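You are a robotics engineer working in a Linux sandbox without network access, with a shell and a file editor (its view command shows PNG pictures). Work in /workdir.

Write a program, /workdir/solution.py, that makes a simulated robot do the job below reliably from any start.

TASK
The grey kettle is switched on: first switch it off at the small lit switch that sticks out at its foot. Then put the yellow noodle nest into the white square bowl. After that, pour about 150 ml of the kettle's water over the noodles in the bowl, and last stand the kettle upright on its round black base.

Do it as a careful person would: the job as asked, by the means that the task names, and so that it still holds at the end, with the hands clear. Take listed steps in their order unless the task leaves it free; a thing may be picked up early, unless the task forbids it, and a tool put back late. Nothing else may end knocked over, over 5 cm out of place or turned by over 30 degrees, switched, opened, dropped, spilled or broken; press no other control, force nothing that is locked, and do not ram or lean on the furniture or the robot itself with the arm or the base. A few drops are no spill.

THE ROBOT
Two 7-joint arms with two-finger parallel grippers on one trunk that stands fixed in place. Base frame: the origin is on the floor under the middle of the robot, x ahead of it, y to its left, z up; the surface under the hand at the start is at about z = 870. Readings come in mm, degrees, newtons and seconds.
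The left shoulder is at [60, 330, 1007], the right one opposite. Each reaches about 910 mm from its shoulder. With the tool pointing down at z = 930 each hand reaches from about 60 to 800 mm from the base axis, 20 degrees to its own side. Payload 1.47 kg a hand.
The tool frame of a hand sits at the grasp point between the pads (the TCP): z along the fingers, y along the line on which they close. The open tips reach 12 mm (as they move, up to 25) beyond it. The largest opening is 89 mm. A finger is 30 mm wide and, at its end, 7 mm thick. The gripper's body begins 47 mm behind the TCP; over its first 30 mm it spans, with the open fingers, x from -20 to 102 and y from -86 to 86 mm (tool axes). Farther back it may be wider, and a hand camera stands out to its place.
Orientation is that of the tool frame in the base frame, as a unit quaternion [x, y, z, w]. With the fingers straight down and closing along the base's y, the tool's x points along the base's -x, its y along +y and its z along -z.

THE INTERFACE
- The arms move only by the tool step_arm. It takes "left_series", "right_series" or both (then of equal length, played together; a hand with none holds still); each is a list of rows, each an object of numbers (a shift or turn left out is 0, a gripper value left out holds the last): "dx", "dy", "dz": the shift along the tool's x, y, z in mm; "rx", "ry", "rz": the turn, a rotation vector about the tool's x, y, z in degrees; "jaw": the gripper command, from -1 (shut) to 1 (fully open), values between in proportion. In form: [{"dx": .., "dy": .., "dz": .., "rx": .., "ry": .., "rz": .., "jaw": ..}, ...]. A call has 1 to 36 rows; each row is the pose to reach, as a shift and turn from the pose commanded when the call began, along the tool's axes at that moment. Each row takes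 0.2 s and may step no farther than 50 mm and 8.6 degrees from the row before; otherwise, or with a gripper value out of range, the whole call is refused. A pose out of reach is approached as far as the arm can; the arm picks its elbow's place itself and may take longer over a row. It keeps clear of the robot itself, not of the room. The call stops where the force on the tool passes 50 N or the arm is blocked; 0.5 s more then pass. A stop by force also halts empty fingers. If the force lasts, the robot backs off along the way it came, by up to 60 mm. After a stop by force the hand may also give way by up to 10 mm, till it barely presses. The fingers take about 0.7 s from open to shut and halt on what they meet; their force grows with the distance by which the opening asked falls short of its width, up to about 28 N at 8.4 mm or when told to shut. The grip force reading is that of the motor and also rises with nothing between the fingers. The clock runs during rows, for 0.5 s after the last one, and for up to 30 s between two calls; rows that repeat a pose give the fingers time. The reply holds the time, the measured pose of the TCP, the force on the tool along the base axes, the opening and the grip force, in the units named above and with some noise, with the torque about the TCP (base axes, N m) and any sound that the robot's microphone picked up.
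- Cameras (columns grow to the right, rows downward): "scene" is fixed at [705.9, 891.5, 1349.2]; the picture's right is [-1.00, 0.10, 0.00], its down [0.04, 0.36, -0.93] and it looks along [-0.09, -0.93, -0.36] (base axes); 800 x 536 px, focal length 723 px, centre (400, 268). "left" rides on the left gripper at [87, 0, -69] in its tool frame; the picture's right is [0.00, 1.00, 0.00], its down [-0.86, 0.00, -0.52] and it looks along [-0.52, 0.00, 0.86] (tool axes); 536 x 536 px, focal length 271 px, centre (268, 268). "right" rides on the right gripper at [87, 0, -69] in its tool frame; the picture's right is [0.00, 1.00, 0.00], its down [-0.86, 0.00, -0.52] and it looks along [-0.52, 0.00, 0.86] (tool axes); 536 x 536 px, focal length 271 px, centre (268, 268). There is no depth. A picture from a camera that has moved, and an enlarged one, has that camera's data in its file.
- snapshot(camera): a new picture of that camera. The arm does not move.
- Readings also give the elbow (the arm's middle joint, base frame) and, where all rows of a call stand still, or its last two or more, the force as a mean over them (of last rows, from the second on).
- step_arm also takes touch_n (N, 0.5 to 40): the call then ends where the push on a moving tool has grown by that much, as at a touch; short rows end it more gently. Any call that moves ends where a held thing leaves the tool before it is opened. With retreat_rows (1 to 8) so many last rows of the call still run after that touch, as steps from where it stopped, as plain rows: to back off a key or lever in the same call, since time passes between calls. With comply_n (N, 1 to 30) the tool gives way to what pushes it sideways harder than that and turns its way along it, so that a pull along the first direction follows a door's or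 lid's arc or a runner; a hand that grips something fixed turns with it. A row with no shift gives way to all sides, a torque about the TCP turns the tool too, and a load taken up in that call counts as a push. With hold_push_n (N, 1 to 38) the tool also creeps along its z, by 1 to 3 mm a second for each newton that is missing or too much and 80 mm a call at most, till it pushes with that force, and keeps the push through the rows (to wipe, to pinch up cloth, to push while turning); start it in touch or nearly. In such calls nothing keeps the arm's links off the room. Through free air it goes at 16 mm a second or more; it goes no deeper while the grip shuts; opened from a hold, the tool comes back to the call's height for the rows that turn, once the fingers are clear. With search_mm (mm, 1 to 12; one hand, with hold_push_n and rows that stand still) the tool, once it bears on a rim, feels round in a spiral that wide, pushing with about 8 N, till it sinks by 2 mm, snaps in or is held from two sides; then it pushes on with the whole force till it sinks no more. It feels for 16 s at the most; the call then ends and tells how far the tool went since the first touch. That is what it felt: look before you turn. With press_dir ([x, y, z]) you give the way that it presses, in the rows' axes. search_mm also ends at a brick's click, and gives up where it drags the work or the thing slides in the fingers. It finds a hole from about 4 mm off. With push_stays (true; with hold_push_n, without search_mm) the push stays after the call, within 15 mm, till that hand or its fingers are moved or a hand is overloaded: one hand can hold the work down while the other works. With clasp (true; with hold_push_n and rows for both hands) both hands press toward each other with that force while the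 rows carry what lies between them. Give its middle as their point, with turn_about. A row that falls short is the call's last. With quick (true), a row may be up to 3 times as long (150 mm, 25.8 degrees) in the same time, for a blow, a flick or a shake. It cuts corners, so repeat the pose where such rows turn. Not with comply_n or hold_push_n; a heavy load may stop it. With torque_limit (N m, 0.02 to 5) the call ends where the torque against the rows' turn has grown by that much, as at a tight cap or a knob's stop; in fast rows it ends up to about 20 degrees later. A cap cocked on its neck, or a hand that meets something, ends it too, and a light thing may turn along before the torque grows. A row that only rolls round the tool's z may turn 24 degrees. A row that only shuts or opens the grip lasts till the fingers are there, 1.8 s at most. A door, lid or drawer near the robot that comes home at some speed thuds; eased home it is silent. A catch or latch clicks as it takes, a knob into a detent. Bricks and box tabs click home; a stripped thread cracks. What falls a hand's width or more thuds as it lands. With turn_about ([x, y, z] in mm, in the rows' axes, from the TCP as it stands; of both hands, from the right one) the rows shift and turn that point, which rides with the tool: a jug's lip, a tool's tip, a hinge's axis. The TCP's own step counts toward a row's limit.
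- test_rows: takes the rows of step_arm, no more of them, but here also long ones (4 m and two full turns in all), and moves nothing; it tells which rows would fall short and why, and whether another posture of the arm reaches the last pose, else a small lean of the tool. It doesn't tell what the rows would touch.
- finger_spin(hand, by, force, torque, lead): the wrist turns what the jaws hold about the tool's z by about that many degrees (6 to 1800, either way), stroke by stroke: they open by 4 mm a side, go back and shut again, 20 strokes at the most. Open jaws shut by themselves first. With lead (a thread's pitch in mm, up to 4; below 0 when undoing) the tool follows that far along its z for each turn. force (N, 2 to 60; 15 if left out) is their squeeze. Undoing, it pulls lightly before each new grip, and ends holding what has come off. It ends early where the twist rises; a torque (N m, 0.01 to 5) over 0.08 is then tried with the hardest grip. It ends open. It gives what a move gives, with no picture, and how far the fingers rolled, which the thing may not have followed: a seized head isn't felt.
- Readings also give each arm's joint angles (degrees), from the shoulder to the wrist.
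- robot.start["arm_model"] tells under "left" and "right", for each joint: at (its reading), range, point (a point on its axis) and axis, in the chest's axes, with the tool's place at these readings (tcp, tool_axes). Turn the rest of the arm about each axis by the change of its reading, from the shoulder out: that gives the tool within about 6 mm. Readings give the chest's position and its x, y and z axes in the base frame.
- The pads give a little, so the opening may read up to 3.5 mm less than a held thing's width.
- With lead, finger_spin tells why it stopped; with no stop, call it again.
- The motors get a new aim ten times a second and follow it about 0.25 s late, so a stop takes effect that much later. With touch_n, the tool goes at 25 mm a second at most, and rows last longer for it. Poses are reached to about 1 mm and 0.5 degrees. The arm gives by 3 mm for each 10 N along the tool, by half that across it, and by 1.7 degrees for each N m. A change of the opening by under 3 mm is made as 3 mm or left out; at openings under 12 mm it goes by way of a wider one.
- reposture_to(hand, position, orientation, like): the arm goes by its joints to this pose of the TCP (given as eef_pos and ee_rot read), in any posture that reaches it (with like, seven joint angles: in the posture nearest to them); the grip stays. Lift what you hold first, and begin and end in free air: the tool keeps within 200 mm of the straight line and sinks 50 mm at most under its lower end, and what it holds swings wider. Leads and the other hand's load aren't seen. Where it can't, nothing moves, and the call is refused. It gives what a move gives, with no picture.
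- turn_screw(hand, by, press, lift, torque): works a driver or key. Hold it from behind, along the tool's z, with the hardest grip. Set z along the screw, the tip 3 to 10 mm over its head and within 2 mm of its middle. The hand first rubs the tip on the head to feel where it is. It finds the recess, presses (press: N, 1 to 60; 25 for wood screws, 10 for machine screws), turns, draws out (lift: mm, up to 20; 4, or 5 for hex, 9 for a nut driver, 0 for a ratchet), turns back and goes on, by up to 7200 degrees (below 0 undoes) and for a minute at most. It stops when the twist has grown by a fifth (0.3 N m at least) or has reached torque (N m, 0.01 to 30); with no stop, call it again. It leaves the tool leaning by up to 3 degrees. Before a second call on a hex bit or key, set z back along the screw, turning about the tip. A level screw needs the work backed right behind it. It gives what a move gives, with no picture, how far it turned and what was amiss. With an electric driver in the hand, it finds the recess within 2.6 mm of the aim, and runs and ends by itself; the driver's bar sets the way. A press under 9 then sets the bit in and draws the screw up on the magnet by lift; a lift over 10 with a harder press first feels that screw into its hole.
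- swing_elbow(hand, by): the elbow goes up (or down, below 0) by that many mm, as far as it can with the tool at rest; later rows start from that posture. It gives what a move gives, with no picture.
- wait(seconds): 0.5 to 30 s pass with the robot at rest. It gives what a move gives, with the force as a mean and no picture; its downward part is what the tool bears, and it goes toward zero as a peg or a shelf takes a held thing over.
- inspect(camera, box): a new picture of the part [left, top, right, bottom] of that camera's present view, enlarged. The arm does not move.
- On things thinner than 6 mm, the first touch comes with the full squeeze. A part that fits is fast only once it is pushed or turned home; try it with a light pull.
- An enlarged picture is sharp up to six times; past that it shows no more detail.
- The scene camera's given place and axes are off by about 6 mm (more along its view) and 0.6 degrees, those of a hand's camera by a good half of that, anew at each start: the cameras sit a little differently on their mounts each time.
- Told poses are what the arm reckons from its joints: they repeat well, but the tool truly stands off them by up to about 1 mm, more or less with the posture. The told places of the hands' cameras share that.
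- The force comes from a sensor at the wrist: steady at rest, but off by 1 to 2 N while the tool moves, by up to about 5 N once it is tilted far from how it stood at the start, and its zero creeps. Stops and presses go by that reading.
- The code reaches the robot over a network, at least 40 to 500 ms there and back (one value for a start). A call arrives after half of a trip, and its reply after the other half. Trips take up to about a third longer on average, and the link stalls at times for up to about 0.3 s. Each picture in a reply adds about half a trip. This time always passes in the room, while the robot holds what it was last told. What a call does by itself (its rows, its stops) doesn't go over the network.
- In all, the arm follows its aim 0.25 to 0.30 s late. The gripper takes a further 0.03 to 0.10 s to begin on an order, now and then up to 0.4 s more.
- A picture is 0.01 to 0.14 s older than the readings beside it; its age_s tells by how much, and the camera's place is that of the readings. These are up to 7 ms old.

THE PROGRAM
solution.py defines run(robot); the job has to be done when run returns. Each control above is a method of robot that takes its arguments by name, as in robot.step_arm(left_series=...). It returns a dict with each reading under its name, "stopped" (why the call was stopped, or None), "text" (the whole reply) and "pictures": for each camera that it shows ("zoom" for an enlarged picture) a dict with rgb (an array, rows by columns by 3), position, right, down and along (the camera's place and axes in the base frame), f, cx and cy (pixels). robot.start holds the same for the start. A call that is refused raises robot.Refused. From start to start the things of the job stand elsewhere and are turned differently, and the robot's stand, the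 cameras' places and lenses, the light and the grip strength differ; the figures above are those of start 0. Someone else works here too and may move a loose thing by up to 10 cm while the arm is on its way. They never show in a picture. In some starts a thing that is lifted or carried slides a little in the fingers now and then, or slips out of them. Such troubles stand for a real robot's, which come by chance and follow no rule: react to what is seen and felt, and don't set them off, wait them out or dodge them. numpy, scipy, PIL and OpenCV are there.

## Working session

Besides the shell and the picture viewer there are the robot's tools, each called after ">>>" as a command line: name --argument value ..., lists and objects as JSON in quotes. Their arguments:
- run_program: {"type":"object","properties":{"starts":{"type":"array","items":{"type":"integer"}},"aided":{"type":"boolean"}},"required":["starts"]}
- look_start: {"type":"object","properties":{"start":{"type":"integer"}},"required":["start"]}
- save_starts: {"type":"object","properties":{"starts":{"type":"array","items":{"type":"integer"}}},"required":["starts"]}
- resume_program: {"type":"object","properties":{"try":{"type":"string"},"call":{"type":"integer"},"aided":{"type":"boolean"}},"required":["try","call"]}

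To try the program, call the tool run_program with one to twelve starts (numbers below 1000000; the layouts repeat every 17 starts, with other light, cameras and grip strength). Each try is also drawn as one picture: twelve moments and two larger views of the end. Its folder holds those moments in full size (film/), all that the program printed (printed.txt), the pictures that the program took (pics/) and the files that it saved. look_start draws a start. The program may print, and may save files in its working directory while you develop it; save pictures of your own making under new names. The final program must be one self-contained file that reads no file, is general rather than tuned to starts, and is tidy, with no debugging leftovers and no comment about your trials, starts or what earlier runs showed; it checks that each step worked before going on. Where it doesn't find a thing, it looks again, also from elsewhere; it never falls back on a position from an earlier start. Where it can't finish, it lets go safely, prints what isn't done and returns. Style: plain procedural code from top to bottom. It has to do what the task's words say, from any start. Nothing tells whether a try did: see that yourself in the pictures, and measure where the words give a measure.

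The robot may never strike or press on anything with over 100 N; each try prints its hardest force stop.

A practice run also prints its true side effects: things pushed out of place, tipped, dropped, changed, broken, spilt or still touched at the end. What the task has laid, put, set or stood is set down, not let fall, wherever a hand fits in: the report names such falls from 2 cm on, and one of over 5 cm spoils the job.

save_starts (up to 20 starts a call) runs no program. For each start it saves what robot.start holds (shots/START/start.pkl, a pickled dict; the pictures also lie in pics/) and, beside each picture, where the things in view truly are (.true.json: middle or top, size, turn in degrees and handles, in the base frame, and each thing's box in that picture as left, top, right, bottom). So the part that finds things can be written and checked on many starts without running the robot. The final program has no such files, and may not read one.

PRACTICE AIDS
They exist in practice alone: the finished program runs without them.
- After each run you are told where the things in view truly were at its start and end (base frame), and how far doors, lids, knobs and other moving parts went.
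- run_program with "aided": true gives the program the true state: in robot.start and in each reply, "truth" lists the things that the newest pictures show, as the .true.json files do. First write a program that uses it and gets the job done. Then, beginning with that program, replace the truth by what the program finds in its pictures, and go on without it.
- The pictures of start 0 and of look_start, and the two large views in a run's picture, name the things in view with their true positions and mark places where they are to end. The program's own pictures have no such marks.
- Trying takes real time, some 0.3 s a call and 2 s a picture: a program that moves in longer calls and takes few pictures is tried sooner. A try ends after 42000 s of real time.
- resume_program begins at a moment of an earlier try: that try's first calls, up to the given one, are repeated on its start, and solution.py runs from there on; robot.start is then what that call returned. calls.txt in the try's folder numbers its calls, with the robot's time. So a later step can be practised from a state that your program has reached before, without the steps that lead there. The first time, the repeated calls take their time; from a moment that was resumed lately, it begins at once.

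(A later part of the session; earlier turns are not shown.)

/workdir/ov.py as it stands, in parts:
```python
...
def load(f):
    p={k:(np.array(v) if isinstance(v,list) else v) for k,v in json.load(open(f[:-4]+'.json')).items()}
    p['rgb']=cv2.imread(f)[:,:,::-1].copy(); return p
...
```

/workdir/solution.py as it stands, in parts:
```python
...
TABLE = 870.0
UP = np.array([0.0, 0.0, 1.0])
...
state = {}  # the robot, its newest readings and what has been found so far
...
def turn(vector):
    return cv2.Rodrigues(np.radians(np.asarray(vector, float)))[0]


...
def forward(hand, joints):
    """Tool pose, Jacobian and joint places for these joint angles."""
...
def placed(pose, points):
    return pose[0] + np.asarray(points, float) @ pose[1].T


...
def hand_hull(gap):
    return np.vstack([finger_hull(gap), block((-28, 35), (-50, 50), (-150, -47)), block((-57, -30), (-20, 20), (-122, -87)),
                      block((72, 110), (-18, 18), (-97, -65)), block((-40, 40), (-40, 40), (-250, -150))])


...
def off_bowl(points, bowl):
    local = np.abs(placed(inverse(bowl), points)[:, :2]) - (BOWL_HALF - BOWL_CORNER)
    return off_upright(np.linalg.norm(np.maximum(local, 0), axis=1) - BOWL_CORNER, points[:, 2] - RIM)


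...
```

>>> run_program --starts '[10]' --aided true

```text
start 10: the program crashed; ended at 172 s after 133 calls; force stops 0; side effects: kettle is still touched; picture: runs/010_start10/film.png
truly, at the start (base frame, mm): kettle switch middle [764.0, -57.0, 899.0], turned to 14.0 degrees (shut 0.0, open 14.0); noodle nest middle [348.0, 64.0, 884.0], turned 147.0 degrees; square bowl middle [644.0, -59.0, 904.0], turned -62.0 degrees; kettle middle [860.0, -34.0, 984.0], turned -90.0 degrees; dish cloth middle [332.0, -244.0, 885.0], its own corners [[401.0, -131.0, 871.0], [404.0, -280.0, 874.0], [295.0, -337.0, 872.0], [184.0, -202.0, 866.0]], 40% lying open; kitchen scale tare button middle [484.0, 155.0, 889.0], slid to -0.0 (shut 0.0, open 2.0)
truly, at the end (base frame, mm): kettle switch middle [581.0, -249.0, 1006.0], turned to 0.0 degrees (shut 0.0, open 14.0); noodle nest middle [677.0, -94.0, 889.0], turned 79.0 degrees; square bowl middle [677.0, -93.0, 904.0], turned -61.0 degrees; kettle middle [678.0, -220.0, 1081.0], turned -88.0 degrees; kettle base top [860.0, -2.0, 887.0], turned -90.0 degrees; kettle lid middle [678.0, -190.0, 1181.0], turned to -0.0 degrees (shut 0.0, open 82.0); lid middle [770.0, 270.0, 929.0], turned -90.0 degrees; food box middle [770.0, 270.0, 900.0], turned -90.0 degrees; kitchen scale middle [570.0, 210.0, 879.0], turned -90.0 degrees; kitchen scale tare button middle [484.0, 155.0, 889.0], slid to -0.0 (shut 0.0, open 2.0); kettle base plug middle [1038.0, 110.0, 1020.0], turned -90.0 degrees; kettle base middle [860.0, -2.0, 881.0], turned -90.0 degrees; water valve middle [988.0, -500.0, 938.0], turned to 90.0 degrees (shut 0.0, open 90.0); funnel middle [930.0, 320.0, 932.0], turned -90.0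 degrees; kettle base cord middle [987.0, 108.0, 898.0]; dish cloth middle [332.0, -244.0, 885.0], its own corners [[401.0, -131.0, 871.0], [404.0, -280.0, 874.0], [295.0, -337.0, 872.0], [184.0, -202.0, 866.0]], 40% lying open
truly, parts that move: kettle switch turns from 0 (shut) to 14 (open) degrees: 14 at the start, 0 to 14 on the way, 0 at the end; kitchen scale tare button slides from 0 (shut) to 2 (open) mm: -0 at the start, -0 to -0 on the way, -0 at the end; kettle lid turns from 0 (shut) to 82 (open) degrees: -0 at the start, -0 to -0 on the way, -0 at the end; water valve turns from 0 (shut) to 90 (open) degrees: 90 at the start, 90 to 90 on the way, 90 at the end
view', 'find']
121 snapshot right ['view', 'find']
122 151.2 call<follow<move r p=[ 809.2 -122.8 1014. ] F=[ 0.  -1.  -0.1] gap=46.5/0 q=[21, 35, -6, 81, -40, 21, 50] 
123 153.7 call<follow<feel r p=[ 853.5 -123.4 1013.9] F=[-0.2 -0.6 -0.4] gap=46.5/0 q=[18, 45, -2, 65, -35, 26, 43] 
124 155.5 call<follow<set_gap r p=[ 853.3 -122.5 1014.2] F=[-0.1 -0.1 -0.1] gap=22.8/28 q=[18, 45, -2, 65, -35, 27, 43] 
125 157.8 call<follow<move r p=[ 853.3 -123.1 1036.9] F=[  0.   -0.6 -12.6] gap=23.1/28 q=[18, 44, -1, 63, -34, 30, 40] slip=[ 2.5  0.1 -2.1][ 0.4 -0.4 -0.5] 
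126 159.9 call<follow<settle r p=[ 853.5 -123.4 1046.9] F=[  0.3  -0.7 -12.6] gap=23.1/28 q=[17, 44, -1, 62, -33, 30, 40] slip=[ 2.6 -0.2 -1.8][ 0.5 -0.4 -0.4] 
127 161.6 call<weigh<take_kettle r p=[ 853.3 -123.2 1047.1] F=[ -0.1  -0.7 -13.2] gap=23.1/28 q=[17, 44, -1, 62, -33, 30, 40] slip=[ 2.3 -1.  -2.1][ 0.4 -0.4  0.1] 
128 169.4 call<follow<move r p=[ 678.7 -310.2 1112. ] F=[ -0.2  -1.  -13.4] gap=23.4/28 q=[-3, -2, 5, 120, -9, 13, 7] slip=[ 3.9 -2.3 -3.4][ 0.1 -0.9  0.1] 
129 170.6 call<follow<settle r p=[ 678.6 -310.6 1113.5] F=[  0.    0.  -13.1] gap=23.4/28 q=[-3, -2, 5, 119, -10, 13, 7] slip=[ 3.8 -2.  -3.5][ 0.2 -1.   0.3] 
130 inspect left ['view', 'check_grip']
131 snapshot right ['view', 'check_grip']
132 inspect left ['view', 'find']
133 snapshot left ['view', 'find']
cpu 6.2
Traceback (most recent call last):
  File "solution.py", line 823, in run
    plain_run(robot)
    ~~~~~~~~~^^^^^^^
  File "solution.py", line 678, in run
    step()
    ~~~~^^
  File "solution.py", line 620, in pour
    heading = bring_over_bowl()
  File "solution.py", line 605, in bring_over_bowl
    if not stands_still("bowl", "left"):
           ~~~~~~~~~~~~^^^^^^^^^^^^^^^^
  File "solution.py", line 722, in stands_still
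    find(thing, hand)
    ~~~~^^^^^^^^^^^^^
  File "solution.py", line 716, in find
    view(hand)
    ~~~~^^^^^^
  File "solution.py", line 696, in view
    return call("snapshot", camera=camera)["pictures"][camera]
           ~~~~^^^^^^^^^^^^^^^^^^^^^^^^^^^
  File "solution.py", line 796, in call
    dev_note(r)
    ~~~~~~~~^^^
  File "solution.py", line 776, in dev_note
    key = np.r_[t["centre"], t.get("now", 0), t.get("tilt", 0)]
                ~^^^^^^^^^^
KeyError: 'centre'
```

```bash
cd /workdir; sed -n 1,175p runs/010_start10/printed.txt | grep -v "inspect\|snapshot" | cut -c1-200
```

```text
      ~ kettle switch [764. -57. 899.  14.   0.] 
      ~ noodle nest [348.  64. 884.   0.   0.] 147.0
      ~ square bowl [644. -59. 904.   0.   0.] -62.0
      ~ kettle [860. -34. 984.   0.   0.] -90.0
      ~ dish cloth [ 332. -244.  885.    0.    0.] 
      ~ kitchen scale tare button [484. 155. 889.  -0.   0.] 
  1   3.6 call<swing_to<overlook r p=[ 615.   -68.6 1084.9] F=[-0.2 -0.4 -0.1] gap=88.9/0 q=[46, 6, -9, 130, 42, -31, -29] 
      ~ kettle lid [ 861.   -6. 1085.   -0.    0.] 
      ~ kettle base [860.  -2. 881.   0.   0.] -90.0
      ~ kitchen scale [570. 210. 879.   0.   0.] -90.0
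      ~ lid [770. 270. 929.   0.   0.] -90.0
      ~ food box [770. 270. 900.   0.   0.] -90.0
  5   8.1 call<swing_to<flip_switch r p=[ 736.9 -135.  1022.1] F=[ 0.4 -0.2 -0.3] gap=88.9/0 q=[-34, 50, 65, 78, -11, 51, -145] 
      ~ square bowl [652. -84. 904.   0.   0.] -80.0
      ~ kettle base cord [987. 108. 898.   0.   0.] 
      ~ kettle base plug [1038.  110. 1020.    0.   90.] -90.0
  6  10.0 call<follow<set_gap r p=[ 736.9 -135.2 1022.1] F=[ 0.2 -0.1 -0.1] gap=43.8/0 q=[-34, 50, 65, 78, -11, 51, -145] 
 11  14.7 call<swing_to<overlook r p=[ 614.8  -68.4 1084.9] F=[ 0.  -0.5 -0.3] gap=43.8/0 q=[37, 6, 1, 129, 44, -32, -31] 
 15  19.1 call<swing_to<flip_switch r p=[ 748.9 -140.  1022.4] F=[ 0.1 -0.2  0.1] gap=43.8/0 q=[-31, 67, 83, 60, -33, 69, -146] 
      ~ water valve [ 988. -500.  938.   90.    0.] 
 16  20.7 call<follow<set_gap r p=[ 749.  -140.5 1022.4] F=[0.3 0.  0.1] gap=43.8/0 q=[-31, 67, 82, 60, -33, 69, -146] 
 21  23.7 call<follow<move r p=[ 755.5 -100.6  946.3] F=[ 0.1 -0.3  0.1] gap=43.8/0 q=[-27, 72, 78, 63, -35, 61, -146] 
 24  26.0 call<follow<move r p=[759.5 -81.9 913.7] F=[ 0.1 -0.1  0.2] gap=43.8/0 q=[-25, 75, 76, 63, -36, 58, -146] 
      ~ funnel [930. 320. 932.   0.   0.] -90.0
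 25  27.5 call<follow<feel r p=[761.9 -68.3 910.7] F=[0.  0.2 0.2] gap=43.8/0 q=[-22, 75, 75, 61, -36, 57, -146] 
 26  29.1 call<follow<feel r p=[761.4 -68.7 918.9] F=[-1.7 -1.5 -3.3] gap=44.4/2 q=[-22, 74, 76, 60, -36, 58, -146] 
 27  30.2 call<follow<feel r p=[761.5 -68.3 922.5] F=[-2.6 -2.1 -5.2] gap=44.4/2 q=[-22, 74, 76, 60, -36, 58, -146] 
      ~ kettle switch [764.  -56.  902.   13.4   0. ] 
      ~ kettle lid [ 864.   -5. 1086.   -0.    0.] 
 28  31.4 call<follow<feel r p=[762.3 -68.2 926.5] F=[-3.  -2.2 -4.8] gap=44.4/2 q=[-22, 74, 76, 59, -35, 59, -146] 
      ~ kettle switch [764.  -56.  905.   13.4   0. ] 
      ~ kettle [863. -32. 987.   0.   2.] -91.0
      ~ kettle lid [ 867.   -4. 1087.   -0.    0.] 
 29  32.5 call<follow<feel r p=[761.8 -67.5 930.2] F=[-2.2 -1.3 -5.2] gap=44.4/2 q=[-22, 74, 76, 59, -35, 59, -146] 
      ~ kettle switch [764.  -54.  908.   13.4   0. ] 
      ~ kettle lid [ 870.   -2. 1088.   -0.    0.] 
 30  33.5 call<follow<feel r p=[762.6 -68.5 933.6] F=[-1.8 -1.4 -4.7] gap=44.4/2 q=[-22, 73, 76, 59, -35, 59, -145] 
      ~ kettle [865. -31. 988.   0.   3.] -91.0
      ~ kettle lid [ 872.   -2. 1089.   -0.    0.] 
 31  34.5 call<follow<feel r p=[761.8 -68.1 937.9] F=[ 0.3 -0.1  0.1] gap=43.8/0 q=[-22, 73, 76, 59, -35, 60, -146] 
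      ~ kettle switch [762. -50. 899.  14.   0.] 
      ~ kettle [859. -31. 984.   0.   0.] -92.0
      ~ kettle lid [ 860.   -3. 1085.   -0.    0.] 
 32  36.9 call<follow<move r p=[ 748.4 -140.7 1021.7] F=[-0.1  0.1 -0.1] gap=43.8/0 q=[-30, 67, 82, 60, -32, 70, -146] 
 33  40.3 call<swing_to<overlook r p=[ 614.4  -67.8 1085.4] F=[ 0.5 -0.5 -0.2] gap=43.8/0 q=[32, 6, 6, 129, 46, -32, -33] 
 37  44.4 call<swing_to<flip_switch r p=[ 681.4  -94.3 1011.1] F=[ 0.5 -0.2  0. ] gap=43.8/0 q=[4, 14, 20, 116, 26, 1, -123] 
 38  45.9 call<follow<set_gap r p=[ 681.6  -94.5 1011. ] F=[ 0.4 -0.3 -0.1] gap=43.8/0 q=[4, 14, 20, 116, 26, 0, -123] 
 43  48.9 call<follow<move r p=[722.  -73.1 946.5] F=[-2.6 -0.8  6. ] gap=44.8/0 q=[8, 28, 17, 108, 22, -5, -121] 
      ~ square bowl [675. -78. 911.   0.  13.] -77.0
 46  51.6 call<follow<move r p=[744.5 -60.3 925.5] F=[-4.2 -1.1 16.4] gap=45.1/10 q=[8, 35, 18, 102, 20, -6, -121] 
      ~ square bowl [701. -72. 905.   0.   2.] -69.0
 47  52.8 call<follow<feel r p=[745.8 -59.8 925.7] F=[-0.2 -0.3  0.7] gap=49.3/0 q=[9, 35, 17, 102, 20, -6, -121] stopped in row 2 (right hand): the force on the tool changed by as much as was asked; 
      ~ square bowl [704. -76. 904.   0.   0.] -62.0
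 48  54.6 call<follow<feel r p=[742.7 -60.9 930.5] F=[-1.5 -0.7  1.6] gap=44.4/0 q=[10, 34, 15, 102, 20, -4, -119] stopped in row 4 (right hand): the force on the tool changed by as much as was asked;
 49  56.9 call<follow<move r p=[ 681.2  -95.3 1009.9] F=[-0.2 -0.2 -0.3] gap=43.8/0 q=[0, 14, 24, 117, 22, 0, -120] 
      ~ square bowl [683. -89. 904.   0.   0.] -61.0
 50  59.6 call<swing_to<overlook r p=[ 612.4  -56.5 1085.1] F=[ 0.2 -0.4 -0.5] gap=43.8/0 q=[42, 8, 0, 125, 54, -34, -39] 
 54  63.5 call<swing_to<flip_switch r p=[ 681.4  -95.  1010.7] F=[ 0.3 -0.3 -0.4] gap=43.8/0 q=[4, 14, 21, 117, 26, 0, -123] 
 55  65.0 call<follow<set_gap r p=[ 681.3  -94.6 1011.1] F=[ 0.3 -0.3 -0.2] gap=43.8/0 q=[4, 14, 21, 117, 26, 0, -123] 
 60  69.2 call<swing_to<overlook r p=[ 612.9  -56.6 1084.8] F=[ 0.  -0.5 -0.4] gap=43.8/0 q=[43, 8, -1, 125, 54, -34, -38] 
 64  73.1 call<swing_to<flip_switch r p=[ 681.6  -94.3 1010.8] F=[ 0.1 -0.6 -0.3] gap=43.8/0 q=[3, 14, 21, 116, 26, 0, -123] 
 65  74.7 call<follow<set_gap r p=[ 681.6  -94.3 1010.7] F=[ 0.1 -0.3 -0. ] gap=43.8/0 q=[3, 14, 21, 116, 26, 0, -123] 
 70  77.7 call<follow<move r p=[722.2 -73.2 943. ] F=[ 0.3 -0.2 -0.1] gap=43.8/0 q=[7, 29, 18, 108, 22, -6, -122] 
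 73  80.4 call<follow<move r p=[742.7 -62.6 924.1] F=[-7.2 -4.4 14.4] gap=46.5/15 q=[11, 34, 14, 102, 21, -5, -120] 
      ~ square bowl [706. -78. 904.   0.   0.] -61.0
 74  81.7 call<follow<feel r p=[742.4 -62.8 926.4] F=[ 0.1 -0.6  1.2] gap=44.1/0 q=[12, 34, 14, 102, 21, -4, -120] stopped in row 2 (right hand): the force on the tool changed by as much as was asked;
 75  82.5 call<follow<feel r p=[742.9 -63.1 924.1] F=[0.3 0.1 1.1] gap=44.4/1 q=[12, 34, 13, 102, 21, -4, -120] stopped in row 1 (right hand): the force on the tool changed by as much as was asked; th
 76  84.9 call<follow<move r p=[ 681.   -94.3 1010. ] F=[ 0.2 -0.1 -0.1] gap=44.1/0 q=[0, 14, 24, 117, 23, 0, -121]  heard: click
      ~ kettle switch [762. -51. 908.   0.   0.] 
      ~ square bowl [677. -94. 904.   0.   0.] -62.0
 77  87.6 call<swing_to<overlook r p=[ 612.4  -56.8 1085.5] F=[ 0.3 -0.6 -0.5] gap=44.1/0 q=[42, 8, 0, 125, 54, -34, -39] 
 81  94.1 call<swing_to<park l p=[ 400.2  370.2 1169.7] F=[0.  0.2 0.8] gap=88.9/0 q=[-8, -43, -2, 128, 5, 71, -15] 
      ~ tongs [575. 514. 885.   0.   0.] -90.0
      ~ measuring jug [350. 685. 942.   0.   0.] -90.0
 82  96.9 call<swing_to<pick_nest r p=[ 347.5   63.8 1010.1] F=[ 0.  -0.4  0.1] gap=44.1/0 q=[52, -4, 2, 116, 0, 60, 0] 
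 83  98.9 call<follow<set_gap r p=[ 347.7   63.8 1010.2] F=[ 0.2 -0.2  0.2] gap=81.9/0 q=[52, -4, 2, 116, 0, 60, 0] 
 84  99.8 call<follow<move r p=[ 348.2   64.5 1010. ] F=[ 0.4 -0.5  0.3] gap=81.9/0 q=[52, -4, 2, 116, 0, 60, 0] 
 87 101.9 call<follow<move r p=[348.4  63.6 939.6] F=[ 0.4 -0.6  0.4] gap=81.9/0 q=[52, 0, 2, 124, 0, 48, 0] 
 90 103.8 call<follow<move r p=[347.3  64.6 928.3] F=[ 0.3 -0.6  0.1] gap=81.9/0 q=[52, 1, 2, 125, 0, 46, 0] 
 91 105.9 call<follow<feel r p=[348.1  63.8 897.5] F=[ 0.2 -0.3 -0.1] gap=81.9/0 q=[52, 3, 2, 128, 0, 41, 1] 
 92 108.1 call<follow<set_gap r p=[348.8  63.5 898.4] F=[-0.1 -0.6  1.2] gap=61.2/8 q=[51, 3, 2, 128, 0, 41, 0] 
 93 111.2 call<follow<pick_nest r p=[ 348.    63.6 1033.7] F=[-0.3 -0.5 -0.5] gap=60.9/8 q=[50, -5, 3, 113, 0, 63, 0] 
      ~ noodle nest [ 348.   64. 1019.    0.    0.] 148.0
 94 116.4 call<follow<carry r p=[ 682.8  -89.9 1032.9] F=[-0.1 -0.5 -0.4] gap=60.9/8 q=[31, 38, -15, 55, 5, 81, 35] 
      ~ noodle nest [ 683.  -90. 1018.    0.    0.] 78.0
 97 118.9 call<follow<put_nest r p=[676.2 -93.9 981.6] F=[ 0.2 -0.5 -0.5] gap=60.9/8 q=[33, 34, -15, 70, 4, 70, 35] 
      ~ noodle nest [676. -94. 967.   0.   0.] 78.0
100 120.9 call<follow<put_nest r p=[677.8 -94.  969.2] F=[ 0.  -0.6 -0.3] gap=60.9/9 q=[32, 35, -15, 71, 4, 69, 36] 
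      ~ noodle nest [678. -94. 955.   0.   0.] 78.0
101 125.1 call<follow<feel r p=[677.4 -93.8 904.3] F=[-0.1 -0.2 -0.4] gap=60.9/8 q=[33, 37, -14, 78, 4, 60, 36] 
      ~ noodle nest [677. -94. 890.   0.   0.] 78.0
102 126.8 call<follow<set_gap r p=[677.3 -93.8 905.8] F=[ 0.3 -0.8  1.8] gap=66.5/0 q=[33, 37, -14, 79, 4, 59, 36] 
103 129.8 call<follow<move r p=[ 677.2  -93.4 1032.6] F=[-0.1 -0.8 -0.1] gap=66.5/0 q=[31, 36, -14, 59, 4, 80, 35] 
104 131.5 call<follow<set_gap r p=[ 677.2  -93.4 1032.7] F=[-0.1 -0.8 -0.1] gap=82.2/0 q=[31, 36, -14, 59, 4, 80, 35] 
109 136.2 call<swing_to<overlook r p=[ 612.2  -56.  1085.3] F=[-0.7  0.1 -0.5] gap=82.2/0 q=[43, 8, -1, 125, 54, -34, -39] 
112 140.7 call<swing_to<watch l p=[ 693.3  161.1 1184. ] F=[0.4 0.  0.2] gap=88.9/0 q=[2, 33, 5, 44, 24, 89, 119] 
      ~ soup spoon [850. 430. 879.   0.   0.] 0.0
115 144.5 call<swing_to<face_handle r p=[ 703.7 -118.3 1064.2] F=[-0.3 -0.4 -0.4] gap=82.2/0 q=[28, 13, -9, 104, -48, 23, 59] 
116 146.5 call<follow<set_gap r p=[ 704.  -118.4 1064. ] F=[-0.1 -0.7 -0.4] gap=46.5/0 q=[28, 13, -9, 104, -48, 23, 59] 
119 148.9 call<follow<move r p=[ 783.4 -119.9 1013.8] F=[-0.3 -0.8 -0.3] gap=46.5/0 q=[24, 30, -8, 88, -43, 20, 55] 
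122 151.2 call<follow<move r p=[ 809.2 -122.8 1014. ] F=[ 0.  -1.  -0.1] gap=46.5/0 q=[21, 35, -6, 81, -40, 21, 50] 
123 153.7 call<follow<feel r p=[ 853.5 -123.4 1013.9] F=[-0.2 -0.6 -0.4] gap=46.5/0 q=[18, 45, -2, 65, -35, 26, 43] 
124 155.5 call<follow<set_gap r p=[ 853.3 -122.5 1014.2] F=[-0.1 -0.1 -0.1] gap=22.8/28 q=[18, 45, -2, 65, -35, 27, 43] 
125 157.8 call<follow<move r p=[ 853.3 -123.1 1036.9] F=[  0.   -0.6 -12.6] gap=23.1/28 q=[18, 44, -1, 63, -34, 30, 40] slip=[ 2.5  0.1 -2.1][ 0.4 -0.4 -0.5] 
126 159.9 call<follow<settle r p=[ 853.5 -123.4 1046.9] F=[  0.3  -0.7 -12.6] gap=23.1/28 q=[17, 44, -1, 62, -33, 30, 40] slip=[ 2.6 -0.2 -1.8][ 0.5 -0.4 -0.4] 
127 161.6 call<weigh<take_kettle r p=[ 853.3 -123.2 1047.1] F=[ -0.1  -0.7 -13.2] gap=23.1/28 q=[17, 44, -1, 62, -33, 30, 40] slip=[ 2.3 -1.  -2.1][ 0.4 -0.4  0.1] 
128 169.4 call<follow<move r p=[ 678.7 -310.2 1112. ] F=[ -0.2  -1.  -13.4] gap=23.4/28 q=[-3, -2, 5, 120, -9, 13, 7] slip=[ 3.9 -2.3 -3.4][ 0.1 -0.9  0.1] 
129 170.6 call<follow<settle r p=[ 678.6 -310.6 1113.5] F=[  0.    0.  -13.1] gap=23.4/28 q=[-3, -2, 5, 119, -10, 13, 7] slip=[ 3.8 -2.  -3.5][ 0.2 -1.   0.3] 
```

View /workdir/runs/010_start10/film.png

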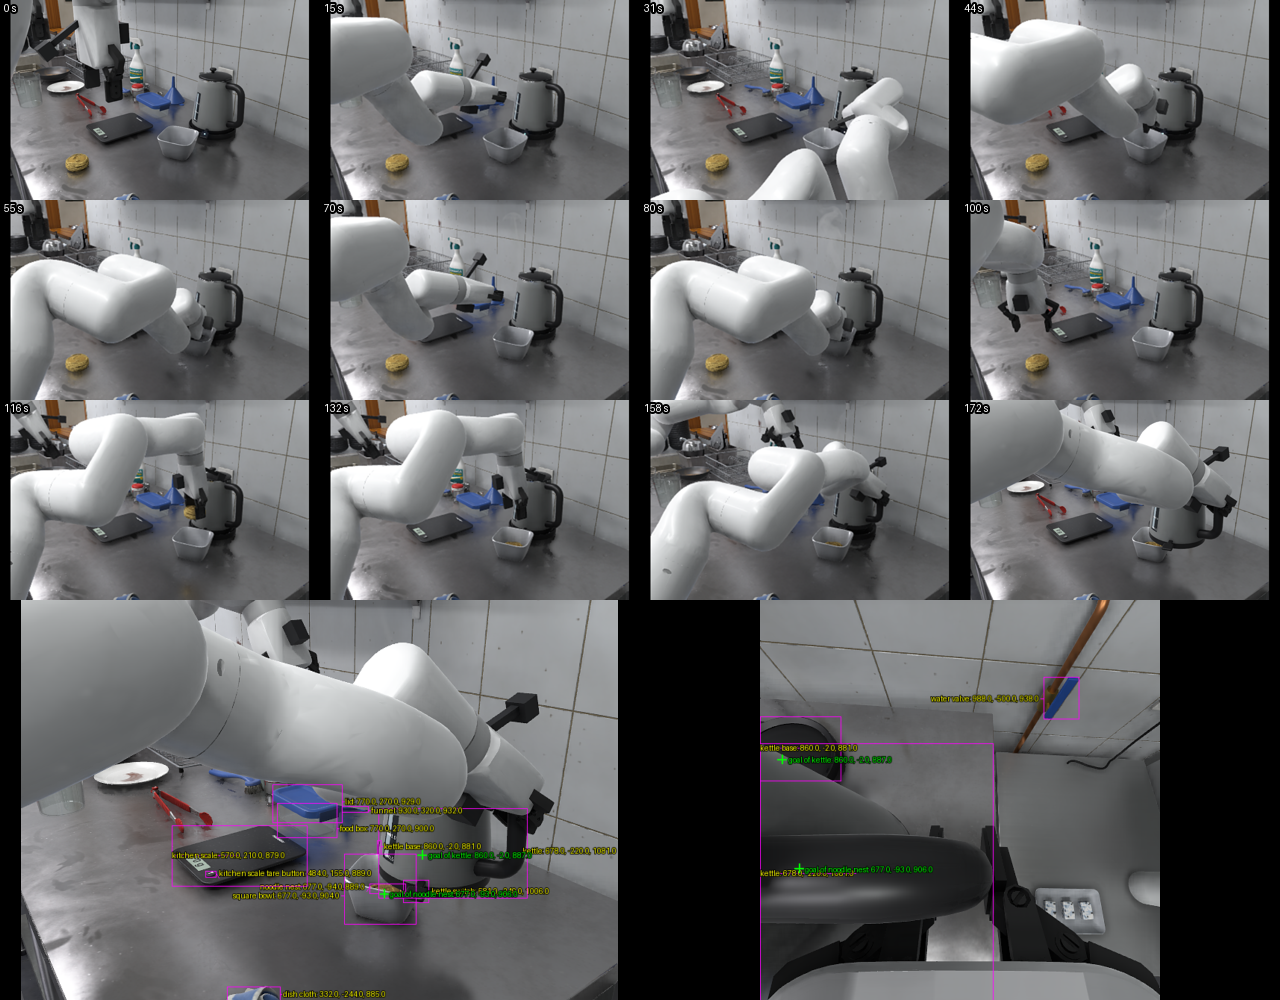

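```bash
cd /workdir
cat > t.py <<'E'
from solution import *
import pickle
st=pickle.load(open('shots/10/start.pkl','rb')); state.update(model=st['arm_model'],chest=np.array(st['chest position']))
B=(np.array([644,-59,TABLE]),turn(UP*-62))
a=np.array([46, 6, -9, 130, 42, -31, -29.]);b=np.array([-34, 50, 65, 78, -11, 51, -145.])
for s in np.linspace(0,1,11):
    P,J,pl=forward('right',a+(b-a)*s)
    H=placed(P,hand_hull(89))
    print(round(s,1),P[0].round(),round(off_bowl(H,B)),H[:,2].min().round(),pl[4].round(),pl[6].round())
E
python3 t.py; grep -n "click\|thud" runs/010_start10/printed.txt | cut -c1-60; grep "^ 47\|^  5 " runs/010_start10/printed.txt
```

```text
0.0 [ 615.  -71. 1079.] 120 1055.0 [ 359. -102. 1101.] [ 479. -108. 1130.]
0.1 [ 629.  -33. 1051.] 84 1021.0 [ 382.  -92. 1098.] [ 504.  -82. 1116.]
0.2 [ 640.   -2. 1021.] 55 983.0 [ 406.  -85. 1093.] [ 527.  -61. 1100.]
0.3 [648.  20. 993.] 40 950.0 [ 432.  -82. 1090.] [ 549.  -47. 1084.]
0.4 [654.  33. 970.] 29 925.0 [ 458.  -85. 1089.] [ 571.  -40. 1071.]
0.5 [662.  37. 956.] 12 910.0 [ 486.  -95. 1092.] [ 593.  -41. 1064.]
0.6 [671.  30. 951.] 0 905.0 [ 515. -112. 1099.] [ 616.  -52. 1063.]
0.7 [684.  12. 956.] 0 909.0 [ 544. -140. 1111.] [ 640.  -74. 1070.]
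0.8 [700. -20. 969.] 0 922.0 [ 571. -179. 1128.] [ 663. -110. 1084.]
0.9 [717. -68. 989.] 5 942.0 [ 595. -231. 1148.] [ 685. -160. 1103.]
1.0 [ 734. -131. 1013.] 62 966.0 [ 611. -296. 1170.] [ 702. -225. 1125.]
109: 76  84.9 call<follow<move r p=[ 681.   -94.3 1010. ] F=
  5   8.1 call<swing_to<flip_switch r p=[ 736.9 -135.  1022.1] F=[ 0.4 -0.2 -0.3] gap=88.9/0 q=[-34, 50, 65, 78, -11, 51, -145] 
 47  52.8 call<follow<feel r p=[745.8 -59.8 925.7] F=[-0.2 -0.3  0.7] gap=49.3/0 q=[9, 35, 17, 102, 20, -6, -121] stopped in row 2 (right hand): the force on the tool changed by as much as was asked; the commanded pose now lies on the row's line, as far along as the tool got stopped in row 2 (right hand): the force on the tool changed by as much as was asked; the commanded pose now lies on the row's line, as far along as the tool got
```

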